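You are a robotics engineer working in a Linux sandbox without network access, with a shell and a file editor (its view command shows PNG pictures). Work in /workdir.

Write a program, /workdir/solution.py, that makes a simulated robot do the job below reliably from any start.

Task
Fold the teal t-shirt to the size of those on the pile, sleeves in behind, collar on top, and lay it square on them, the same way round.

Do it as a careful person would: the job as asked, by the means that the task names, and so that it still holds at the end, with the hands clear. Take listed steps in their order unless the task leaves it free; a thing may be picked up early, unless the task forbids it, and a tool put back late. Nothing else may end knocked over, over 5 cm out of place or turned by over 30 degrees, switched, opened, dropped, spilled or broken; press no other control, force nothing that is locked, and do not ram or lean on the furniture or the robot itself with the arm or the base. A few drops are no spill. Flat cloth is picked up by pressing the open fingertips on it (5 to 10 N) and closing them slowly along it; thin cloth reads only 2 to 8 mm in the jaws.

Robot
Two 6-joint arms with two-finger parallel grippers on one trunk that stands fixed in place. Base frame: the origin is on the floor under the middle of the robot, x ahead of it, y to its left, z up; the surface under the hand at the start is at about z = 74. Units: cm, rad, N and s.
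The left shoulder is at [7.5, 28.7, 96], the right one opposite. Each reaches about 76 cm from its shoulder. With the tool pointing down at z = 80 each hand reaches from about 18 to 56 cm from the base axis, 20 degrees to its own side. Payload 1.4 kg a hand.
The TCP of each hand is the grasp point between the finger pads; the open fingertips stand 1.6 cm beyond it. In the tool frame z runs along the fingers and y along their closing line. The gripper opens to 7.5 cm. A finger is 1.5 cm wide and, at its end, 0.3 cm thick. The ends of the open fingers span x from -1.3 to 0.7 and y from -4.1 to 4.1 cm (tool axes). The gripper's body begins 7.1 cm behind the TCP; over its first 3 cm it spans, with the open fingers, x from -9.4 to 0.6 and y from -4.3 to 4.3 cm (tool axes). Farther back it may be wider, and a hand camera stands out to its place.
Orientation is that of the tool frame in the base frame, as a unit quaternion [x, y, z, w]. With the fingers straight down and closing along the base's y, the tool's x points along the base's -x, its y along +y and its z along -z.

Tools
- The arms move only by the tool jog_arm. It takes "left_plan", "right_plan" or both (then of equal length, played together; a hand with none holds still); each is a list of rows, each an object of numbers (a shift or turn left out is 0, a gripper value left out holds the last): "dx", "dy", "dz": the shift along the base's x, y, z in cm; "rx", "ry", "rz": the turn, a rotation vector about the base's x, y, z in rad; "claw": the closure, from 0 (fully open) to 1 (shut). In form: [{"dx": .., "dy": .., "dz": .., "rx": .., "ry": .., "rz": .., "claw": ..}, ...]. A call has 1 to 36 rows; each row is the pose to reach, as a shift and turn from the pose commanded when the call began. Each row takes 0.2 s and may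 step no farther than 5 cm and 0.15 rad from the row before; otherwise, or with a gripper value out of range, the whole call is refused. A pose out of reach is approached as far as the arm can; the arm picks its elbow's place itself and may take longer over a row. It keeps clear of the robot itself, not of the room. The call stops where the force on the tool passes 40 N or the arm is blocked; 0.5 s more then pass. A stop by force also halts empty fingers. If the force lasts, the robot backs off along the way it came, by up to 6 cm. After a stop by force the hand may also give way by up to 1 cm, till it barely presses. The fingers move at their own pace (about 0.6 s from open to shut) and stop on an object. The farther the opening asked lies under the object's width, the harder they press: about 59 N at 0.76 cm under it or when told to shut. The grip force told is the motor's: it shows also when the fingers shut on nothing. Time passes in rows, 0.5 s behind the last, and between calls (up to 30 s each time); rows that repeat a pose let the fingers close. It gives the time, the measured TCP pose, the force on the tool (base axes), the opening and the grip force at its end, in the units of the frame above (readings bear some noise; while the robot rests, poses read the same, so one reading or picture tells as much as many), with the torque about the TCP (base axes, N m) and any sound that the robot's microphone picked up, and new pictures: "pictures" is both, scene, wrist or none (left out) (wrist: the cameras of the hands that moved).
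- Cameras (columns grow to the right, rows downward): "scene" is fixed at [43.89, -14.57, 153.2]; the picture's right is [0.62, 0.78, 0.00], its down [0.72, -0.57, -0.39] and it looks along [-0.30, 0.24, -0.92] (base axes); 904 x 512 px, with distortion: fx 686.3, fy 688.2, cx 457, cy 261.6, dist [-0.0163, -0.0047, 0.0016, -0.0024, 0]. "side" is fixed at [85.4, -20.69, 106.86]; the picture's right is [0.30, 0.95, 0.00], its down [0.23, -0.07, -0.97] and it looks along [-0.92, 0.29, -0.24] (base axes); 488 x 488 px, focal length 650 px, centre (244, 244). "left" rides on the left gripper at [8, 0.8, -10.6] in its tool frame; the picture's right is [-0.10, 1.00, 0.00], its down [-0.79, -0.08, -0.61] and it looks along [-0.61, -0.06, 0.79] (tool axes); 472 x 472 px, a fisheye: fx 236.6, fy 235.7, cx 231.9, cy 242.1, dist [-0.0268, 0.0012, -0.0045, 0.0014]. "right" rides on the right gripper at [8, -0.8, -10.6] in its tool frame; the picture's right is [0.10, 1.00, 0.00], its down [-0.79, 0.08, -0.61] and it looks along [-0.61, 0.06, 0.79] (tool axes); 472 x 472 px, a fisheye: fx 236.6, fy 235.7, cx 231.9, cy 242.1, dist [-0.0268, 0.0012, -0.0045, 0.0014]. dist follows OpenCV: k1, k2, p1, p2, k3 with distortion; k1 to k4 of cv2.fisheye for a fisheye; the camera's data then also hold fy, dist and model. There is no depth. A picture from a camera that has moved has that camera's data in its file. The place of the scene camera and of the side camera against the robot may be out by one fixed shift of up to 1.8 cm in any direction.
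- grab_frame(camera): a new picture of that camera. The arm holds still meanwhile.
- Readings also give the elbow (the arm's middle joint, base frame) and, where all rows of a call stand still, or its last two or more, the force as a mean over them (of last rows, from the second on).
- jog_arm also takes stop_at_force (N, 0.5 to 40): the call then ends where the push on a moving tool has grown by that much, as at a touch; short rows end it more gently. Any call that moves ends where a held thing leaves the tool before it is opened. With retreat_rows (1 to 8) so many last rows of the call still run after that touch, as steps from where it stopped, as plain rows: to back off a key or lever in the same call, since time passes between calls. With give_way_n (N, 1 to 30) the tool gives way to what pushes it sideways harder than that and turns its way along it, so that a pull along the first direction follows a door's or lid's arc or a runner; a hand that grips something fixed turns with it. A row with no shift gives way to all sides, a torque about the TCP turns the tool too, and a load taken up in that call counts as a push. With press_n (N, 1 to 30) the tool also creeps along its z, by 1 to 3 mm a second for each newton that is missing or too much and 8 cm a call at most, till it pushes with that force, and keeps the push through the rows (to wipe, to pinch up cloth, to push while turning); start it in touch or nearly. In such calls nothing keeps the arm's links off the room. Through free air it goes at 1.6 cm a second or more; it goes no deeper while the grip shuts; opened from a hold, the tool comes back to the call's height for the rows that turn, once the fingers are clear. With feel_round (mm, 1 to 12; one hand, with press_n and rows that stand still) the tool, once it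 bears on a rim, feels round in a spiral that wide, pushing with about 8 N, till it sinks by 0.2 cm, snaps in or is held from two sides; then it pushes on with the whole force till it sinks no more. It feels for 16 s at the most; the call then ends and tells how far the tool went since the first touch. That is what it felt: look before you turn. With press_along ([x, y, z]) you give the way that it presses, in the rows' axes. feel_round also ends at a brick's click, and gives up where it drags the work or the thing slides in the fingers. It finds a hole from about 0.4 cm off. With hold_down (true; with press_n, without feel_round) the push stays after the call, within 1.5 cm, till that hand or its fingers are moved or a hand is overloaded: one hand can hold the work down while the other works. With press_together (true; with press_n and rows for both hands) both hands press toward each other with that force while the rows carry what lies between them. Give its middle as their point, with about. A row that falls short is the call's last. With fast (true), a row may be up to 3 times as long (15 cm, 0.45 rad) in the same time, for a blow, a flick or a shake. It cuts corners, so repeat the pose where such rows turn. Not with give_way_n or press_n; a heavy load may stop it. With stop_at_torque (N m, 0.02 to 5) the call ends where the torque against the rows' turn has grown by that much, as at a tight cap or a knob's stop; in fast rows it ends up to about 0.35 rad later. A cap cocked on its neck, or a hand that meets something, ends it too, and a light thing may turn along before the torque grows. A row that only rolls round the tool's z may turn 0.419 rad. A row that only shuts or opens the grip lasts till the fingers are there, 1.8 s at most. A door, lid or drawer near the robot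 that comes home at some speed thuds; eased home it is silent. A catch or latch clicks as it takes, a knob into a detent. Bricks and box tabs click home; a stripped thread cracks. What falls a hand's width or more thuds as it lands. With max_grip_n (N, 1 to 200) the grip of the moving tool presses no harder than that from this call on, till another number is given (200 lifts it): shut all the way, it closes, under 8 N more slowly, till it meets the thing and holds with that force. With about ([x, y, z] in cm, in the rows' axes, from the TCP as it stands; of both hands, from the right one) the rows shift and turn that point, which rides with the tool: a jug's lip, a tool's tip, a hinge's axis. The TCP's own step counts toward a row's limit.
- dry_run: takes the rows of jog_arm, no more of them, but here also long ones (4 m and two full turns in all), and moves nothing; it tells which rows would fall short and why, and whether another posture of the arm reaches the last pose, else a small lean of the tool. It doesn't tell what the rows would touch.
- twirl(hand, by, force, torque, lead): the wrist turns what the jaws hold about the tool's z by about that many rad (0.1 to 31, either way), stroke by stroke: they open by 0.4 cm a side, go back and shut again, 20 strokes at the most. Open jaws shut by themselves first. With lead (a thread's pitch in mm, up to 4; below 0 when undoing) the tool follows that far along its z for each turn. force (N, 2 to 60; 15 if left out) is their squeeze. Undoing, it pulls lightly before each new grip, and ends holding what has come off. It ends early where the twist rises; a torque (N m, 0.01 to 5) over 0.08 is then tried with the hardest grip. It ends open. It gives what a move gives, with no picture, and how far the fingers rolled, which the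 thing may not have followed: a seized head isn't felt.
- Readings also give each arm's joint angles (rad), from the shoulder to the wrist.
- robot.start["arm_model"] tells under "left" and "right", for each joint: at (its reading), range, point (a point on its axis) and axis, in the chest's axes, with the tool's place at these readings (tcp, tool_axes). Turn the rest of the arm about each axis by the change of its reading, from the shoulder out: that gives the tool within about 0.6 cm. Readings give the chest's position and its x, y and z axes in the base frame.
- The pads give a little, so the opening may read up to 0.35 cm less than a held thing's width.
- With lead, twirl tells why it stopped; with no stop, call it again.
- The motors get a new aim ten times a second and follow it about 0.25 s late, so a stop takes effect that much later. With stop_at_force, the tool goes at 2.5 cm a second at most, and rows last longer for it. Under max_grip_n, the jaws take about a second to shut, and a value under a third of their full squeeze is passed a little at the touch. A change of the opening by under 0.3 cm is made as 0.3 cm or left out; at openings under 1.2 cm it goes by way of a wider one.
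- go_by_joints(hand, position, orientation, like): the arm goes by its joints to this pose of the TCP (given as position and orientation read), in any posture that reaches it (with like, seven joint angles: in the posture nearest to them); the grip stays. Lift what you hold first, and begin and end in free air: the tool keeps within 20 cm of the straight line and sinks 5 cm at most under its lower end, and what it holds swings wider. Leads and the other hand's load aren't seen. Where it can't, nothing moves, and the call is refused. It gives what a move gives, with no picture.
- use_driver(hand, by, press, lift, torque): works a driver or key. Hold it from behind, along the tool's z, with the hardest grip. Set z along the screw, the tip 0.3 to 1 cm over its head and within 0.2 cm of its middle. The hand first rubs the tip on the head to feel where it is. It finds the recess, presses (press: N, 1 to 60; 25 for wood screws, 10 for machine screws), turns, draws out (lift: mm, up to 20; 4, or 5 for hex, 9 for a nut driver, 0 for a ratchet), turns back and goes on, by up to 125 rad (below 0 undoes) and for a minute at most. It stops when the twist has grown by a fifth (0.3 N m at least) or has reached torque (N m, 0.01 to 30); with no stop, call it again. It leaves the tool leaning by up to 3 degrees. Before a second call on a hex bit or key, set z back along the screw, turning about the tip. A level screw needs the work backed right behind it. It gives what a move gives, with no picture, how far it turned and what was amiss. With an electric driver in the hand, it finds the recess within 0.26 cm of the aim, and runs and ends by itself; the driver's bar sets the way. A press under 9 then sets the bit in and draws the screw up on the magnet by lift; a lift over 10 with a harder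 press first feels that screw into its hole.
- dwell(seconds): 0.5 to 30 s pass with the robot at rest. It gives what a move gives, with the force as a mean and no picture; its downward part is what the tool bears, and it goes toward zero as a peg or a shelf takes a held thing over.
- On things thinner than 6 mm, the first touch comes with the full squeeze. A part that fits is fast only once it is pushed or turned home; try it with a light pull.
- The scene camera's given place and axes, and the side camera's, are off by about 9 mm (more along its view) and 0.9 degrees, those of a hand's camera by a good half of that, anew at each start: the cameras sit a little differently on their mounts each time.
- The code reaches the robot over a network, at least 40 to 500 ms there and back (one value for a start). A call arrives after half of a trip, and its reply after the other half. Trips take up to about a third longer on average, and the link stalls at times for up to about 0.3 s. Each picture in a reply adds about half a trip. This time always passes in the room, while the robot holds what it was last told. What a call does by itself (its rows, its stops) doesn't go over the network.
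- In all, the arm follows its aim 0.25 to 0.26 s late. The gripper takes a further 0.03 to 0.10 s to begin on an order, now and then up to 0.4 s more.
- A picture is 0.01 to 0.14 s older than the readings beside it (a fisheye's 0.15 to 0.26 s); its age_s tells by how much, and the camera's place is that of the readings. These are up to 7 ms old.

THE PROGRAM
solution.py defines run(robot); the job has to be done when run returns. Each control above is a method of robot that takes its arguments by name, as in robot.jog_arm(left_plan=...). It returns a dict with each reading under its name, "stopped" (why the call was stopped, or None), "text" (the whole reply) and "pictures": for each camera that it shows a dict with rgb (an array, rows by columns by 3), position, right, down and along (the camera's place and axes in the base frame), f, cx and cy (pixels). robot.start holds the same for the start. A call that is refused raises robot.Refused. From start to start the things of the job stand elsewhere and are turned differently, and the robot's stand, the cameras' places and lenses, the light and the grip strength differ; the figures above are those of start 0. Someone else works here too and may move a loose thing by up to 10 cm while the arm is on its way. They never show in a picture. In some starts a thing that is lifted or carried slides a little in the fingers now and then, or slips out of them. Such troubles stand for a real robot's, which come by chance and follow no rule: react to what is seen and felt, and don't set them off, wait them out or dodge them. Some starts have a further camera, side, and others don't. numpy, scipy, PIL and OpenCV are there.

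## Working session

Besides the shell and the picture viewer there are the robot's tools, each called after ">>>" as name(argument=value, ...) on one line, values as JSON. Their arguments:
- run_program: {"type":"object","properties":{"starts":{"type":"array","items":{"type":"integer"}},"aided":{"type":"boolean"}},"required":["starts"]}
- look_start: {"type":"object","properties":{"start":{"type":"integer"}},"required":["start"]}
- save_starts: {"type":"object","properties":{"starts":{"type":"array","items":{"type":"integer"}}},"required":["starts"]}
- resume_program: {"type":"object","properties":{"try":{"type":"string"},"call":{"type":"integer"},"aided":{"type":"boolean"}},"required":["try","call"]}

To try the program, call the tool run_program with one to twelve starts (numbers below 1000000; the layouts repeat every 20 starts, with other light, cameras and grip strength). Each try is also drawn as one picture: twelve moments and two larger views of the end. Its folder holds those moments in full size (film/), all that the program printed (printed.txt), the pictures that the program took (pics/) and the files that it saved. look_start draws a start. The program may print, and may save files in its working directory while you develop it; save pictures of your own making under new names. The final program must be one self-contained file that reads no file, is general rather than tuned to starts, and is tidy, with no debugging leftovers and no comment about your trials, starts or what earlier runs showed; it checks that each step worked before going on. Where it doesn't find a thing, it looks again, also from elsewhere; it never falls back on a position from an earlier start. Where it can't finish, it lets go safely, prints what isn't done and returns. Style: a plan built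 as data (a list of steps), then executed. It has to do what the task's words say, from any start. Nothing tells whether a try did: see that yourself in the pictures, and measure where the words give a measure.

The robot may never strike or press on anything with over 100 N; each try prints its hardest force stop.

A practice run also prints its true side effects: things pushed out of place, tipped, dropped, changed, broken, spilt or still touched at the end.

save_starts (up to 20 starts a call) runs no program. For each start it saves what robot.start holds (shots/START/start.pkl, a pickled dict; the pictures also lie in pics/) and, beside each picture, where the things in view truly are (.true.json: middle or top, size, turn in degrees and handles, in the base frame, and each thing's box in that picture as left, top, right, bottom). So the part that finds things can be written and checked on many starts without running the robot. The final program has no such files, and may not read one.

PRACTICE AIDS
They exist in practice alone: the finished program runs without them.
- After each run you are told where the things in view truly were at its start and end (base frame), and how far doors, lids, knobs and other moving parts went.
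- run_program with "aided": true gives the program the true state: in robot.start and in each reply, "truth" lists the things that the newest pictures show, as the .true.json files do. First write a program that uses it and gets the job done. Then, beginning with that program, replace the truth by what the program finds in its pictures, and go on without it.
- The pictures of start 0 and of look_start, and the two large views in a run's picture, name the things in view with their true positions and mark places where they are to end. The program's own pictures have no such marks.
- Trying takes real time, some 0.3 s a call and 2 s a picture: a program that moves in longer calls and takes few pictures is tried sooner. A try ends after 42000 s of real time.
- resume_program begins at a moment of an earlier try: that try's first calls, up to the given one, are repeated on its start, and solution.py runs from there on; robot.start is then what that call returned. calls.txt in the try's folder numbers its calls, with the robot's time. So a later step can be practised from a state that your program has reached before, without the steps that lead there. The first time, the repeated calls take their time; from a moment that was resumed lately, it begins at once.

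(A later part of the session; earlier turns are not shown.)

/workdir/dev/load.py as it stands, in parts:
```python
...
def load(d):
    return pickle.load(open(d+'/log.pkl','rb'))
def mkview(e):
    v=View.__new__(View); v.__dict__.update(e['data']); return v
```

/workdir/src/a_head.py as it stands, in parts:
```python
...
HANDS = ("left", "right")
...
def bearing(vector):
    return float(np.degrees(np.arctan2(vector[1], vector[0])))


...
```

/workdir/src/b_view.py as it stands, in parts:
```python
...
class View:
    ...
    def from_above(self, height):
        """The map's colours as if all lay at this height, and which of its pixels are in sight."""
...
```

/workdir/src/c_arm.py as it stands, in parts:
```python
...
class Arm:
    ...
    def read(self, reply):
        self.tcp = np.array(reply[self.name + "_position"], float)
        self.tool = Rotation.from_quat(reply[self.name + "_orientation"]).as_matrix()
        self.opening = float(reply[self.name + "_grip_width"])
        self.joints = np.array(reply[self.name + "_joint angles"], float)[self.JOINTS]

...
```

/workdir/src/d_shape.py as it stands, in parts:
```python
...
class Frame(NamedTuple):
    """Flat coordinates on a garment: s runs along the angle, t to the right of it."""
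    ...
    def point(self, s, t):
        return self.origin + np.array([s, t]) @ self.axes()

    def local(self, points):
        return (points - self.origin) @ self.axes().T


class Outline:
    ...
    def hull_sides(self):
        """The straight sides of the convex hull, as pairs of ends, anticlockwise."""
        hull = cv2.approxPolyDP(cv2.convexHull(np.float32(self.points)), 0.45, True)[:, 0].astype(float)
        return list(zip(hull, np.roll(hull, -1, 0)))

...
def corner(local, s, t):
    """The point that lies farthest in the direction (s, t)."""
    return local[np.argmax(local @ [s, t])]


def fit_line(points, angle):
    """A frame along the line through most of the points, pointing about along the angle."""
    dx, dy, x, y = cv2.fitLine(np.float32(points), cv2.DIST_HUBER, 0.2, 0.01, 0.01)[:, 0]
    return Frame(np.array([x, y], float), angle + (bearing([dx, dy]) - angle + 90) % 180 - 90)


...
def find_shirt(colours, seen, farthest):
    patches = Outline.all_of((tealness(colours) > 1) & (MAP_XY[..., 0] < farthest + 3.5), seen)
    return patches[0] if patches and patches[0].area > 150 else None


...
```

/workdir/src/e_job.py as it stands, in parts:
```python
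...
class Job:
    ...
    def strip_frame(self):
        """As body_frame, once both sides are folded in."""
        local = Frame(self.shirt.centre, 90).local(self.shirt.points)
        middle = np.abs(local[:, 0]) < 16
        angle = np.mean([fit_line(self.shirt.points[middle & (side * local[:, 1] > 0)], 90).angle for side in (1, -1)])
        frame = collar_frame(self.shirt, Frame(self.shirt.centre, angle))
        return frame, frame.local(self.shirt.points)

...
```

```bash
cd /workdir; cat > dev/v9.py <<'E'
exec(open('dev/load.py').read())
# vertical force at the end of each pinch descent
for run in sys.argv[1:]:
  for d in sorted(glob.glob(f'runs/{run}_*'),key=lambda d:int(d.split('start')[-1])):
    L=load(d); o=[]
    for i,e in enumerate(L):
        if e.get('tag')=='held':
            J=[x for x in L[:i] if x['kind']=='jog_arm']; r=J[-2]['reply']; r2=J[-1]['reply']
            o.append('%s F %4.1f %4.1f > %4.1f %4.1f w %.2f %.2f'%(e['where'][:6],r['left_wrist_force'][2],r['right_wrist_force'][2],r2['left_wrist_force'][2],r2['right_wrist_force'][2],r2['left_grip_width'],r2['right_grip_width']))
    print(d[-4:],' | '.join(o))
E
python dev/v9.py 023 024 | cut -c1-220
```

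```text
3124 lay_ou F  8.6 12.1 > 10.6  6.7 w 0.30 0.27 | fold_f F  8.3 10.6 >  9.3  7.4 w 0.27 0.27 | fold_i F 12.4 11.5 > 13.9 11.3 w 0.33 0.27 | carry_ F 13.8 11.4 > 10.1  9.0 w 0.39 0.72
3149 lay_ou F 11.9  8.4 > 12.7 10.0 w 0.31 0.31 | fold_f F 10.7 11.7 > 12.0  7.2 w 0.20 0.20 | fold_i F 10.1  9.0 >  6.9 10.2 w 0.27 0.37 | carry_ F 13.1 10.9 >  7.0 13.3 w 0.65 0.71
3172 lay_ou F 12.4 19.6 > 10.6 10.5 w 0.30 0.23 | fold_f F  9.1  9.1 >  9.8 10.7 w 0.25 0.51 | fold_i F 15.0  9.0 > 13.8 14.3 w 0.30 0.35 | carry_ F 15.0 10.1 > 12.1 14.5 w 0.41 0.69
3195 lay_ou F 11.2 13.9 > 14.0 13.9 w 0.29 0.26 | fold_f F 11.8 12.2 > 12.7 11.3 w 0.23 0.26 | fold_i F 11.1 11.2 > 10.6 10.1 w 0.26 0.36 | carry_ F 15.1 12.1 >  9.1 10.2 w 0.46 0.68
3202 lay_ou F 10.3  8.9 >  7.4  6.3 w 0.29 0.29 | fold_f F 11.2  8.1 > 13.9  7.7 w 0.24 0.17 | fold_i F 10.5  8.7 >  9.0  7.6 w 0.46 0.38 | carry_ F 12.5 10.4 >  6.3 10.7 w 0.43 0.70
3236 lay_ou F 11.7  9.1 > 11.4  8.7 w 0.29 0.31 | fold_f F 11.2 13.0 >  7.1 11.4 w 0.31 0.62 | fold_i F 13.5 12.3 > 14.2  5.9 w 0.29 0.34 | carry_ F  7.8  8.7 >  2.8 12.4 w 0.36 0.88
3258 lay_ou F 12.2  8.7 > 11.1  9.2 w 0.32 0.29 | fold_f F 10.4 10.4 > 11.2  7.6 w 0.25 0.25 | fold_i F 12.5  8.9 > 13.9 14.3 w 0.29 0.40 | carry_ F 16.3 14.7 >  8.1 13.4 w 0.79 0.79
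3260 lay_ou F 10.5  9.5 > 12.0  8.1 w 0.30 0.33 | fold_f F  8.8  9.1 > 13.3 11.0 w 0.23 0.23 | fold_i F 11.0  9.6 > 11.0 13.7 w 0.36 0.40 | carry_ F 12.8  9.6 >  7.9  7.9 w 0.79 0.76
3293 lay_ou F  9.9 11.0 >  8.3 11.4 w 0.24 0.28 | fold_f F  8.4  8.4 >  6.4  7.7 w 0.28 0.17
3319 lay_ou F  9.3 11.9 > 11.2 13.6 w 0.24 0.27 | fold_f F  9.4 10.5 > 10.9 11.3 w 0.24 0.42 | fold_i F 11.8  8.5 > 11.4 14.5 w 0.27 0.30 | carry_ F 11.8 11.5 > 10.5  9.9 w 0.39 0.39
3330 lay_ou F 10.9 18.6 > 14.8 12.4 w 0.29 0.25 | fold_f F  9.7 10.2 >  8.0  7.9 w 0.29 0.25 | fold_i F 11.2 10.8 > 12.1  9.9 w 0.29 0.32 | carry_ F 14.5 11.4 >  7.5  9.0 w 0.40 0.52
3347 lay_ou F  9.3 18.0 > 12.1 13.7 w 0.31 0.27 | fold_f F  9.6 11.4 >  6.1  7.9 w 0.31 0.34 | fold_i F 12.2 12.1 > 10.3 12.9 w 0.34 0.27 | carry_ F 10.8 10.8 >  7.8 10.0 w 0.37 0.00
3364 lay_ou F  9.5 11.3 > 10.0  5.4 w 0.30 0.27 | fold_f F  8.7  7.9 > 10.5  7.7 w 0.22 0.22 | fold_i F 11.6  9.0 >  9.0  8.2 w 0.27 0.27 | carry_ F 10.3 10.7 >  4.8  8.4 w 0.70 0.65
3389 lay_ou F  9.4  9.5 >  8.1  6.0 w 0.28 0.30 | fold_f F  9.2  8.0 > 10.5  8.4 w 0.28 0.32 | fold_i F 10.9  9.5 >  9.7  8.1 w 0.26 0.36 | carry_ F 12.4 13.0 >  3.2 13.6 w 0.68 0.84
3412 lay_ou F 13.7 28.5 >  8.0 23.3 w 0.17 0.27 | fold_f F  8.6 15.2 >  6.1 12.9 w 0.23 0.23 | fold_i F 12.2 14.1 >  6.6 12.3 w 0.34 0.40 | carry_ F 13.8 12.6 >  1.8 12.5 w 0.71 0.86
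3435 lay_ou F 11.4 12.9 > 11.2 10.9 w 0.28 0.28 | fold_f F  9.8 10.0 >  8.8  8.6 w 0.28 0.24 | fold_i F 12.3 10.1 > 12.9 11.8 w 0.24 0.28 | carry_ F 11.9 11.4 >  5.1 10.5 w 1.20 0.56
3442 lay_ou F  9.1  9.8 >  9.4  9.5 w 0.30 0.30 | fold_f F  8.7  8.0 >  8.1  7.6 w 0.27 0.30 | fold_i F 10.9 12.4 > 10.0  5.5 w 0.27 0.27 | carry_ F 13.1  9.3 >  7.0  9.4 w 0.95 0.53
3476 lay_ou F  9.8 11.1 > 10.1  7.7 w 0.29 0.25 | fold_f F  9.2 11.2 >  6.5  6.0 w 0.27 0.27 | fold_i F 11.0  8.5 > 12.6 14.5 w 0.27 0.34
3498 lay_ou F 10.1 10.0 >  7.6  7.6 w 0.30 0.34 | fold_f F 11.4 10.0 >  7.9 10.3 w 0.27 0.30 | fold_i F 12.6  8.9 > 11.0 15.2 w 0.30 0.34 | carry_ F 14.0 10.3 >  9.5 12.2 w 0.57 0.53
3500 lay_ou F 10.2  9.9 > 12.1  5.9 w 0.25 0.28 | fold_f F  9.6 10.4 >  8.2  9.1 w 0.28 0.25 | fold_i F 10.3 10.4 > 12.3  8.9 w 0.38 0.30 | carry_ F 15.7 10.7 >  5.8  9.4 w 0.62 0.47
3533 lay_ou F  8.1 10.1 >  7.2  6.3 w 0.23 0.25 | fold_f F  8.2  9.6 >  6.9 11.8 w 0.27 0.27 | fold_i F  9.6 10.7 >  6.1 13.4 w 0.31 0.38 | carry_ F 14.6 11.1 >  7.7 10.5 w 0.77 0.58
3559 lay_ou F 11.1 11.6 >  8.3 13.1 w 0.29 0.29 | fold_f F  9.1  9.3 >  8.7 10.4 w 0.29 0.29 | fold_i F 13.0  8.2 > 11.7 13.7 w 0.29 0.26 | carry_ F 13.1 10.5 >  6.6 11.3 w 0.42 0.64
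3570 lay_ou F 13.2 11.2 > 14.3  5.6 w 0.29 0.27 | fold_f F  9.1  9.2 > 11.3 11.4 w 0.24 0.26 | fold_i F 13.5  9.5 > 12.3  7.2 w 0.24 0.26 | carry_ F 13.7  7.8 >  9.1  8.1 w 1.78 0.73
3587 lay_ou F  9.9 17.3 >  9.2 10.9 w 0.28 0.25 | fold_f F 10.1 11.3 > 10.0 10.7 w 0.25 0.28 | fold_i F  9.9 11.1 >  8.0 11.4 w 0.30 0.30 | carry_ F 17.2  8.0 > 15.6 12.1 w 0.53 0.88
```

```bash
cd /workdir; cat > dev/v10.py <<'E'
exec(open('dev/load.py').read())
np.set_printoptions(precision=2)
# height of the tip at contact: as read, and by the model
R={}
for run in sys.argv[1:]:
  for d in sorted(glob.glob(f'runs/{run}_*'),key=lambda d:int(d.split('start')[-1])):
    L=load(d); st=pickle.load(open('shots/0/start.pkl','rb')) if 'st' not in dir() else st
    for i,e in enumerate(L):
        if e.get('tag')=='held':
            J=[x for x in L[:i] if x['kind']=='jog_arm']; r=J[-2]['reply']
            S=[x for x in L[:i] if x.get('tag')=='sunk'][-1]; 
            for h in HANDS:
                g=[x for x in L[:i] if x.get('tag')=='slip' and x['name']==h][-1]['goal']
                n=sum(1 for x in L[:i] if x.get('tag')=='sunk' and x['where']==S['where'])
                q=Rotation.from_quat(r[h+'_orientation']).as_matrix(); raw=r[h+'_position'][2]+1.6*q[2,2]
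                if n==1: R.setdefault((e['where'][:8],h),[]).append((raw,g[0][2]-0.2-S['sunk'][h]))
for k,v in R.items():
    v=np.array(v); print(k,len(v),'mean',v.mean(0),'sd',v.std(0),'sd of mix',(v@[.5,.5]).std().round(2),'range',v.min(0),v.max(0))
E
python dev/v10.py 022 023 024
```

```text
('lay_out/', 'left') 36 mean [74.28 74.21] sd [0.26 0.12] sd of mix 0.17 range [74.02 73.88] [75.2  74.48]
('lay_out/', 'right') 36 mean [74.12 74.03] sd [0.11 0.09] sd of mix 0.08 range [73.96 73.86] [74.38 74.24]
('fold_far', 'left') 36 mean [74.08 74.07] sd [0.09 0.14] sd of mix 0.09 range [73.9  73.85] [74.26 74.38]
('fold_far', 'right') 36 mean [74.64 74.19] sd [0.3  0.15] sd of mix 0.12 range [74.04 73.94] [75.41 74.59]
('fold_in_', 'left') 33 mean [74.68 74.59] sd [0.36 0.21] sd of mix 0.21 range [74.08 74.02] [75.51 74.83]
('fold_in_', 'right') 33 mean [74.42 74.16] sd [0.19 0.11] sd of mix 0.07 range [74.05 73.99] [74.93 74.44]
('carry_ov', 'left') 30 mean [74.63 74.52] sd [0.53 0.18] sd of mix 0.3 range [73.81 74.26] [75.64 74.96]
('carry_ov', 'right') 30 mean [75.15 74.75] sd [0.36 0.15] sd of mix 0.21 range [73.76 74.39] [75.88 74.99]
```

```bash
cd /workdir; cat > dev/v11.py <<'E'
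exec(open('dev/load.py').read())
np.set_printoptions(precision=2)
rows=[]; SL=[]
def side_t(loc,s,side): return np.median(loc[(abs(loc[:,0]-s)<1.5)&(side*loc[:,1]>3),1])
for run in sys.argv[1:]:
  for d in sorted(glob.glob(f'runs/{run}_*'),key=lambda d:int(d.split('start')[-1])):
    L=load(d); SL+=[(e['where'][:8],e['name'],*e['slip'],e['doubt']) for e in L if e.get('tag')=='slip']
    V=L[0]; fl=[e for e in L if e.get('tag')=='flat'][0]; F0=Frame(np.array(fl['frame'][0]),fl['frame'][1])
    def outline(w,z):
        e=[e for e in L if e['kind']=='view' and w in e['where'] and 'survey' in e['where']][0]
        return find_shirt(*mkview(e).from_above(z),99)
    o=outline('lay_out',74.5); loc=F0.local(o.points); near=fit_line(o.points[(loc[:,1]<-4)&(loc[:,0]>6)&(loc[:,0]<38)],90)
    cmd=[near.local(F0.point(s,t))[1] for s,t in ((40,V['edges'][0]),(10,V['edges'][1]))]
    cor=near.local(F0.point(*fl['hem']))[1]; collar=near.local(F0.origin)[1]
    o2=outline('fold_far',74.6); j=Job.__new__(Job); j.shirt=o2; F,l2=j.strip_frame()
    w=[side_t(l2,s,1)-side_t(l2,s,-1) for s in (39,31,15,7)]
    S={e['name']:e['slip'] for e in L if e.get('tag')=='slip' and 'fold_far' in e['where']}
    rows.append((*cmd,cor,collar,*w,S['left'][0],S['right'][0],o.area)); print(d[-4:],np.array(rows[-1]),round(near.angle,1),round(F0.angle,1))
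R=np.array(rows); one=np.ones(len(R))
for name,y,X in (('hem',R[:,4],np.c_[R[:,0]-19.5,R[:,2]-26,R[:,8],one]),('hem',R[:,4],np.c_[R[:,0]-19.5,one]),('chest',R[:,6],np.c_[R[:,1]-19.5,R[:,0]-19.5,R[:,9],one]),('chest',R[:,6],np.c_[R[:,1]-19.5,one])):
    c=np.linalg.lstsq(X,y,rcond=None)[0]; print(name,c,'sd',y.std().round(2),'->',(y-X@c).std().round(2))
for k in sorted({s[:2] for s in SL}):
    A=np.array([s[2:] for s in SL if s[:2]==k]); print(k,'mean',A.mean(0),'sd',A.std(0),'max xy %.1f'%np.linalg.norm(A[:,:2],axis=1).max(),'max doubt %.2f'%A[:,3].max())
E
python dev/v11.py 022 023 024
```

```text
2884 [  17.91   18.26   25.47    9.04   17.29   17.67   18.46   19.09    0.27   -0.27 1135.56] 87.9 88.3
2909 [  16.64   17.5    25.99    8.45   16.59   16.7    17.53   19.     -0.59   -0.24 1142.62] 87.1 88.6
2932 [  17.54   18.1    25.81    8.95   16.01   16.4    17.25   17.75    0.27    0.09 1152.69] 89.1 90.0
2955 [  16.72   17.36   25.49    8.24   15.74   16.82   17.72   18.39   -0.06   -0.02 1146.69] 89.0 90.0
2962 [  16.53   17.38   25.27    8.33   16.3    17.22   18.39   19.3     0.49   -0.01 1149.06] 88.6 90.0
2996 [  17.29   17.66   25.64    8.45   16.02   16.31   17.22   18.18   -0.01   -0.26 1132.38] 88.0 88.5
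3018 [  18.65   18.46   26.02    9.06   17.28   18.35   19.24   19.41    0.25   -0.26 1163.19] 88.0 87.5
3020 [  18.75   18.67   26.16    9.31   18.07   18.13   19.04   19.49    0.65   -0.07 1174.44] 88.2 87.9
3053 [  18.41   18.98   25.73    9.83   16.99   17.59   18.71   19.31   -0.26   -0.04 1168.62] 87.0 87.9
3079 [  18.13   18.1    25.58    8.76   18.29   18.03   19.26   19.77    0.51    0.01 1149.44] 88.7 88.5
3090 [  16.94   17.7    25.1     8.63   16.05   16.53   17.84   19.29   -0.31   -0.46 1127.62] 87.6 88.8
3107 [  17.7    17.8    25.      8.5    15.75   16.25   17.5    18.      0.12   -0.61 1135.94] 90.0 90.0
3124 [  18.45   17.78   26.01    8.22   17.21   17.95   18.46   18.75    0.25    0.34 1148.38] 89.0 87.5
3149 [  18.27   18.47   25.81    9.2    17.54   18.17   19.09   19.54   -0.2    -0.09 1157.31] 87.6 87.7
3172 [  17.57   18.03   25.83    8.86   16.51   16.79   17.89   18.53    0.48    0.26 1143.38] 89.1 89.8
3195 [  17.68   18.26   25.51    9.12   17.47   17.9    18.72   18.72    0.02    0.45 1158.62] 87.0 87.9
3202 [  17.4    17.9    24.84    8.73   17.39   18.45   19.35   20.21    0.37   -0.55 1120.5 ] 88.1 88.9
3236 [  16.77   17.36   25.54    8.22   15.25   16.     16.75   16.99   -0.08   -0.02 1117.25] 89.1 90.0
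3258 [  18.77   18.41   25.74    8.96   17.88   17.69   18.04   18.26    0.64    0.19 1150.56] 88.0 87.1
3260 [  17.02   17.73   25.54    8.63   16.24   16.98   18.03   18.53   -0.22   -0.53 1148.62] 88.8 90.0
3293 [  16.74   18.03   24.94    9.14   16.07   16.57   18.35   19.28   -0.44   -0.05 1144.44] 85.9 88.1
3319 [  17.59   18.14   25.25    8.99   17.04   17.32   18.03   18.9     1.      0.17 1151.38] 88.0 88.9
3330 [  18.46   18.4    25.64    9.05   17.32   17.61   17.96   18.48   -0.48   -0.47 1156.44] 87.7 87.4
3347 [  17.39   18.8    25.57    9.94   16.49   17.     18.26   19.26    0.27   -0.17 1170.38] 89.1 91.6
3364 [  19.68   18.59   26.52    8.69   19.86   19.13   19.01   19.51    0.27   -0.08 1170.12] 91.1 90.0
3389 [  20.27   19.07   26.49    9.13   19.     18.5    18.75   19.25    0.04   -0.05 1158.12] 91.7 90.4
3412 [  22.12   20.65   28.33   10.63   22.42   21.52   20.52   20.65    0.36    0.22 1242.19] 90.5 88.7
3435 [  20.32   19.41   26.5     9.57   19.26   19.13   18.76   19.01   -0.37   -0.32 1171.94] 91.2 90.4
3442 [  20.28   19.5    25.85    9.7    19.87   19.62   18.76   19.01    0.6    -0.25 1174.31] 90.5 90.0
3476 [  19.51   18.46   26.21    8.58   18.46   18.38   18.04   17.77    0.21   -0.4  1155.62] 93.0 92.0
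3498 [  20.32   19.35   26.17    9.5    18.43   18.14   18.02   18.27    0.75    0.43 1177.81] 90.9 90.0
3500 [  19.48   18.82   26.84    9.07   19.25   18.25   18.49   18.75    0.71   -0.01 1178.19] 91.8 91.5
3533 [  18.43   19.21   25.61    9.94   16.99   17.25   18.27   19.02   -0.25   -0.02 1167.19] 90.6 93.0
3559 [  20.58   18.69   26.84    8.54   20.     19.75   18.5    18.75    0.58    0.13 1176.81] 93.1 90.4
3570 [  21.3    19.71   27.15    9.66   20.99   20.04   19.26   19.01   -0.22   -0.1  1163.5 ] 92.1 90.0
3587 [  18.35   19.18   25.99    9.94   17.98   18.33   18.83   19.5     0.26   -0.04 1182.  ] 91.2 93.8
hem [ 0.83  0.5   0.27 18.54] sd 1.59 -> 0.53
hem [ 1.06 18.76] sd 1.59 -> 0.57
chest [ 0.54  0.06 -0.06 19.03] sd 0.72 -> 0.54
chest [ 0.64 19.07] sd 0.72 -> 0.55
('carry_ov', 'left') mean [ 0.32 -0.2   0.81  0.11] sd [1.   1.8  2.26 0.11] max xy 7.6 max doubt 0.34
('carry_ov', 'right') mean [ 2.29  4.29 -3.89  0.03] sd [3.35 6.96 6.05 0.06] max xy 18.0 max doubt 0.30
('fold_far', 'left') mean [ 0.16 -0.54 -0.01  0.  ] sd [0.39 0.28 0.16 0.  ] max xy 1.2 max doubt 0.00
('fold_far', 'right') mean [-0.09 -0.64  0.28  0.  ] sd [0.26 0.44 0.26 0.01] max xy 1.6 max doubt 0.04
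('fold_in_', 'left') mean [ 0.08 -0.05  0.01  0.  ] sd [0.43 0.28 0.13 0.  ] max xy 1.2 max doubt 0.02
('fold_in_', 'right') mean [0.13 0.52 0.14 0.  ] sd [0.23 0.18 0.27 0.  ] max xy 0.9 max doubt 0.02
('lay_out/', 'left') mean [-0.09 -0.75  0.29  0.  ] sd [0.4  0.29 0.18 0.01] max xy 1.6 max doubt 0.03
('lay_out/', 'right') mean [-0.21  0.45 -0.16  0.  ] sd [0.23 0.29 0.22 0.  ] max xy 1.2 max doubt 0.00
```

```bash
cd /workdir; mkdir -p old/src024; cp src/*.py dev/variants.py dev/harness.py old/src024/; cat > dev/v12.py <<'E'
exec(open('dev/load.py').read())
np.set_printoptions(precision=2)
R=[]
for d in sorted(glob.glob('runs/02[34]_*')):
    L=load(d)
    def outline(w,z):
        e=[e for e in L if e['kind']=='view' and w in e['where'] and 'survey' in e['where']][0]
        return find_shirt(*mkview(e).from_above(z),99)
    o=outline('fold_far',74.8); j=Job.__new__(Job); j.shirt=o; F,l2=j.strip_frame()
    o0=outline('look_at_shirt',75); first, second = max(o0.hull_sides(), key=lambda side: np.linalg.norm(side[1] - side[0]))
    on_fold = np.abs(Frame(first, bearing(second - first)).local(o0.points)[:, 1]) < 0.8
    fold = fit_line(o0.points[on_fold], 90); l0=fold.local(o0.points)
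    R.append((l2[:,0].min(),np.ptp(l2[:,0]),o.area,np.ptp(l0[:,0]),corner(l0[l0[:,0]>l0[:,0].max()-8],1,1)[1],o0.area,fold.angle,np.ptp(l0[:,1])))
R=np.array(R); print(R.mean(0),R.std(0),R.min(0),R.max(0),sep='\n')
E
python dev/v12.py; cat dev/fake.py; cat dev/op.py | head -60; grep -h "# handy" runs/024_*/log.txt | cut -c10-150
```

```text
[ -0.17  43.44 777.28  42.21  14.08 669.85  88.68  24.14]
[ 0.12  0.32 36.61  0.16  0.15  6.48  7.56  0.29]
[ -0.6   42.96 692.69  41.86  13.75 656.75  78.02  23.75]
[ -0.01  44.28 881.25  42.45  14.38 683.88 100.12  24.9 ]
# kinematic stand-in: canned flat shapes, no physics; only to catch coding errors
import sys,pickle,os,copy; sys.path.insert(0,'/workdir'); import numpy as np, cv2
import solution as S; sys.path.insert(0,'/workdir/dev'); import cm
from scipy.spatial.transform import Rotation
num=int(sys.argv[1]); start=pickle.load(open(f'/workdir/shots/4/start.pkl','rb'))
d=f'/tmp/fake_start{num}'; os.makedirs(d,exist_ok=True); os.chdir(d); open('log.txt','w')
def poly(P): return np.int32([[(x+20)*4,(y+100)*4] for x,y in P])
F=S.Frame(np.array([35.,-14]),90); PF=S.Frame(np.array([28.,-32]),10)
def fr(P,F=F): return [F.point(*p) for p in P]
STATES=[[(33.5,19),(42,18),(47,16.5),(44.5,5),(49,2),(51,7),(56.5,7),(52,-5),(44,-15),(36,-22),(32,-22),(30.5,-19)],
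 fr([(-1.5,-5.2),(0,0),(-1.5,5.2),(2.1,13.4),(8,26),(15.5,21.5),(16,16.7),(41.1,16.5),(41.1,-9),(0.7,-9.3)]),
 fr([(-1.5,-5.2),(0,0),(-1.5,5.2),(0.7,9.4),(41.1,9),(41.1,-9),(0.7,-9.3)]),
 fr([(25,-5.2),(23.5,0),(25,5.2),(23,9.4),(3,9),(3,-9),(23,-9.3)]),
 fr([(0,-9),(0,9),(21,9),(23,5),(22,0),(23,-5),(21,-9)],PF),
 fr([(0,-9),(0,9),(21,9),(23,5),(22,0),(23,-5),(21,-9)],S.Frame(PF.point(2,1),4)),
 fr([(0,-9),(0,9),(21,9),(23,5),(22,0),(23,-5),(21,-9)],PF)]
class Fake:
    class Refused(Exception): pass
    def __init__(s):
        s.start=copy.deepcopy(start); s.arms={h:S.Arm(h,start) for h in S.HANDS}; s.t=0; s.state=0
        s.cmd={h:(a.tcp,a.tool) for h,a in s.arms.items()}
        s.cam={h:start['pictures'][h] for h in S.HANDS}
        s.rel={h:((np.array(c['position'])-s.cmd[h][0])@s.cmd[h][1],np.array([c[n] for n in('right','down','along')])@s.cmd[h][1]) for h,c in s.cam.items()}
        s.start['pictures']={h:s.pic(h) for h in S.HANDS}
    def pic(s,h):
        a=s.arms[h]; c=dict(s.cam[h]); c['position']=a.tcp+a.tool@s.rel[h][0]; c['right'],c['down'],c['along']=s.rel[h][1]@a.tool.T
        m=np.zeros((800,600,3),np.uint8); m[:]=(120,70,30); m[160:640,160:480]=(200,180,150)
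        cv2.fillPoly(m,[poly(fr([(0,-9),(0,9),(21.5,9),(21.5,-9)],PF))],(230,175,30)); cv2.circle(m,tuple(map(int,poly([PF.point(8,0)])[0])),15,(240,130,70),-1)
        cv2.fillPoly(m,[poly(STATES[min(s.state,6)])],(40,140,125))
        if s.state==3: cv2.circle(m,tuple(map(int,poly([F.point(12.5+3*(s.t<70),0)])[0])),14,(240,130,70),-1)
        v=S.View.__new__(S.View); v.focal=np.array([c['f'],c['fy']]); v.centre=np.array([c['cx'],c['cy']]); v.dist=np.array(c['dist']); v.axes=np.array([c['right'],c['down'],c['along']])
        r=v.rays(np.stack(np.meshgrid(np.arange(472.),np.arange(472.)),-1)); k=(75-c['position'][2])/np.minimum(r[...,2],-1e-3)
        c['rgb']=cv2.remap(m,np.float32((c['position'][0]+k*r[...,0]+20)*4),np.float32((c['position'][1]+k*r[...,1]+100)*4),1); return c
    def reply(s):
        r=dict(truth=[],time_s=round(s.t,1),stopped=None,text='',pictures={})
        for h,a in s.arms.items():
            r.update({h+'_position':a.tcp.round(2).tolist(),h+'_orientation':Rotation.from_matrix(a.tool).as_quat(),h+'_grip_width':a.opening,h+'_joint angles':np.insert(a.joints,2,0),h+'_wrist_force':[0,0,0],h+'_grasp_force':0})
        return r
    def grab_frame(s,camera): s.t+=0.3; r=s.reply(); r['pictures']={camera:s.pic(camera)} if camera in S.HANDS else {}; return r
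    def dwell(s,seconds): return s.reply()
    def dry_run(s,**kw): return dict(text='')
    def jog_arm(s,**kw):
        opened=False; Q={h:[a.joints] for h,a in s.arms.items()}
        for h,a in s.arms.items():
            if h+'_plan' not in kw: continue
            assert 1<=len(kw[h+'_plan'])<=36
            p0,R0=s.cmd[h]; lp,lR=p0,R0
            for row in kw[h+'_plan']:
                p=p0+[row['dx'],row['dy'],row['dz']]; R=S.turn_matrix([row['rx'],row['ry'],row['rz']])@R0
                assert np.linalg.norm(p-lp)<=5 and np.linalg.norm(S.turn_vector(R@lR.T))<=0.15; lp,lR=p,R
                q,miss,_=a.solve(S.Goal(p+S.TIP*R[:,2],R,0),a.joints)
                if miss>1.5: print('unreachable',h,p,miss)
                e=q-a.joints; a.joints=np.where(e>a.LAG_UP,q-a.LAG_UP,np.where(e<-a.LAG_DOWN,q+a.LAG_DOWN,a.joints))
                tip,tool=a.truly(a.joints)[:2]
                if tip[2]<74.2: a.joints=a.solve(S.Goal(S.at(tip,74.2),tool,0),a.joints)[0]
                Q[h].append(q); w=max(0.3,7.5*(1-row['claw'])); opened|=a.opening<0.5 and w>0.5 and h=='right'; a.opening=w
            s.cmd[h]=(p,R); a.tcp,a.tool=a.forward(a.joints)[:2]; n=len(kw[h+'_plan'])
        c=[cm.clearance(s.arms,{h:q[min(i,len(q)-1)] for h,q in Q.items()}) for i in range(n+1)]; c=np.array([(a,min(b.values())) for a,b in c])
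        if c.min()<1.5: print('tight',S._stack(),c.min(0).round(1),c.argmin(0),n)
        s.state+=opened; s.t+=0.2*n+0.8
        return s.reply()
S.View.mount=lambda s:None
S.run(Fake()); print(open('log.txt').read()[-int(sys.argv[2]):])
# offline probe: op.py step [variant idx list] : clearances (arm-arm, body) at each waypoint for canned cases
import sys,pickle,glob; sys.path.insert(0,'dev')
exec(''.join(open(f).read() for f in sorted(glob.glob('src/[a-e]_*.py')))+open('dev/variants.py').read())
import cm
src=open('dev/probe.py').read(); exec(src[:src.index('def _all')]+src[src.index('def canned_packet'):src.index('def run(')])
def note(*a,**k): pass
class R: start=dict(pickle.load(open('runs/021_start2700/data.pkl','rb'))[0],pictures={})
def _all(self,plan,choices,pinching=True):
    for choice in choices[:NCH]:
        try: paths=plan(*choice)
        except OutOfReach as t: print('   ',choice,t); continue
        if pinching: paths={n:[p[0].moved(6*UP)]+p for n,p in paths.items()}
        q={n:self.hands[n].ahead for n in paths}; res=[]
        for i in range(1,len(paths['right'])):
            fine=self.hands.in_steps({n:[p[i]] for n,p in paths.items()},{n:p[i-1] for n,p in paths.items()},3,0.2); w=[]
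            for row in zip(*fine.values()):
                q={n:self.hands[n].solve(g,q[n])[0] for n,g in zip(fine,row)}; a,b=cm.clearance(self.hands.arms,q); w.append((a,min(b.values())))
            res.append(np.min(w,0))
        res=np.array(res); lean=lambda g:round(np.degrees(np.arccos(-g.tool[2,2])))
        print('   ',choice,'arm %.1f@%d body %.1f@%d'%(res[:,0].min(),res[:,0].argmin(),res[:,1].min(),res[:,1].argmin()),*([' '.join('%.0f'%min(r.min(),9) for r in res),'L',[lean(g) for g in paths['left'][1:-4]],'R',[lean(g) for g in paths['right'][1:-4]]] if VERB else []))
    raise _Done
Job.first_possible=_all; job=Job(R); base=dict(V); step=sys.argv[1]; NCH=int(sys.argv[3]); VERB=len(sys.argv)>4
for i in (range(len(VARIANTS)) if sys.argv[2]=='all' else map(int,sys.argv[2].split(','))):
    print('v',i)
    for near,y,pile in [(26,-16,(38,-30,12)),(27.3,-16,(43,-29,22))]:
        V.clear(); V.update(base); V.update(VARIANTS[i]); canned(job,near,y,pile)
        if step=='carry_over': canned_packet(job,near+V.get('outward',0)*(near<26),V['hem_y']+5)
        try: getattr(job,step)()
        except _Done: pass
 {'now': [[38.19, -40.48], 14.14], 'bad': 14.44, 'end': [[39.42, -28.55], 14.14], 'then': 0.0}
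 {'now': [[36.93, -30.51], 16.91], 'bad': 2.09, 'end': [[37.35, -26.54], 0.91], 'then': 0.09}
 {'now': [[36.28, -27.32], 5.2], 'bad': 1.33, 'end': [[37.43, -23.49], 1.2], 'then': 0.1}
 {'now': [[47.35, -35.11], 12.87], 'bad': 14.06, 'end': [[44.45, -25.54], 20.87], 'then': 0.0}
 {'now': [[44.11, -26.46], 24.94], 'bad': 0.38, 'end': [[43.27, -24.65], 24.94], 'then': 0.0}
 {'now': [[37.78, -39.15], -14.23], 'bad': 16.32, 'end': [[38.67, -27.19], 5.77], 'then': 0.0}
 {'now': [[39.2, -29.05], 9.8], 'bad': 0.89, 'end': [[38.86, -27.08], 9.8], 'then': 0.01}
 {'now': [[39.46, -35.9], -0.57], 'bad': 10.45, 'end': [[38.92, -26.92], 7.43], 'then': 0.0}
 {'now': [[39.47, -28.69], 12.13], 'bad': 0.41, 'end': [[39.11, -26.72], 8.13], 'then': 0.0}
 {'now': [[41.84, -40.25], 4.74], 'bad': 16.91, 'end': [[39.2, -27.52], 8.74], 'then': 0.0}
 {'now': [[40.1, -28.63], 9.32], 'bad': 1.3, 'end': [[39.78, -26.66], 9.32], 'then': 0.0}
 {'now': [[39.91, -27.88], 9.54], 'bad': 0.56, 'end': [[39.58, -25.91], 9.54], 'then': 0.0}
 {'now': [[37.74, -41.04], 14.67], 'bad': 15.21, 'end': [[39.53, -27.16], 10.67], 'then': 0.0}
 {'now': [[41.22, -34.5], 5.23], 'bad': 9.27, 'end': [[40.05, -28.62], 17.23], 'then': 0.0}
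 {'now': [[40.86, -30.06], 21.46], 'bad': 1.52, 'end': [[40.2, -28.17], 17.46], 'then': 0.0}
 {'now': [[40.55, -29.22], 21.38], 'bad': 0.67, 'end': [[39.88, -27.33], 17.38], 'then': 0.0}
 {'now': [[45.13, -38.41], -12.41], 'bad': 19.9, 'end': [[43.33, -26.55], 19.59], 'then': 0.0}
 {'now': [[44.29, -27.65], 20.56], 'bad': 1.56, 'end': [[43.59, -25.78], 20.56], 'then': 0.0}
 {'now': [[44.02, -26.4], 25.84], 'bad': 0.47, 'end': [[43.15, -24.6], 25.84], 'then': 0.0}
 {'now': [[45.33, -40.12], -1.04], 'bad': 20.4, 'end': [[42.19, -27.51], 18.96], 'then': 0.0}
 {'now': [[41.96, -28.42], 21.95], 'bad': 0.63, 'end': [[41.21, -26.57], 21.95], 'then': 0.0}
 {'now': [[40.08, -39.51], -23.38], 'bad': 19.06, 'end': [[39.2, -28.54], 12.62], 'then': 0.0}
 {'now': [[41.08, -29.28], 15.04], 'bad': 1.33, 'end': [[40.56, -27.35], 15.04], 'then': 0.0}
 {'now': [[41.2, -28.05], 20.23], 'bad': 0.1, 'end': [[40.51, -26.17], 20.23], 'then': 0.0}
 {'now': [[44.96, -40.4], 17.39], 'bad': 18.11, 'end': [[41.07, -28.0], 17.39], 'then': 0.0}
 {'now': [[40.51, -29.06], 22.37], 'bad': 0.66, 'end': [[39.81, -27.19], 18.37], 'then': 0.0}
 {'now': [[32.28, -40.65], 20.49], 'bad': 14.96, 'end': [[34.26, -28.82], 0.49], 'then': 2.28}
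 {'now': [[31.23, -29.93], 3.9], 'bad': 4.75, 'end': [[34.34, -20.43], -0.1], 'then': 2.15}
 {'now': [[33.53, -21.65], 2.53], 'bad': 3.01, 'end': [[34.2, -19.77], -1.47], 'then': 3.63}
```

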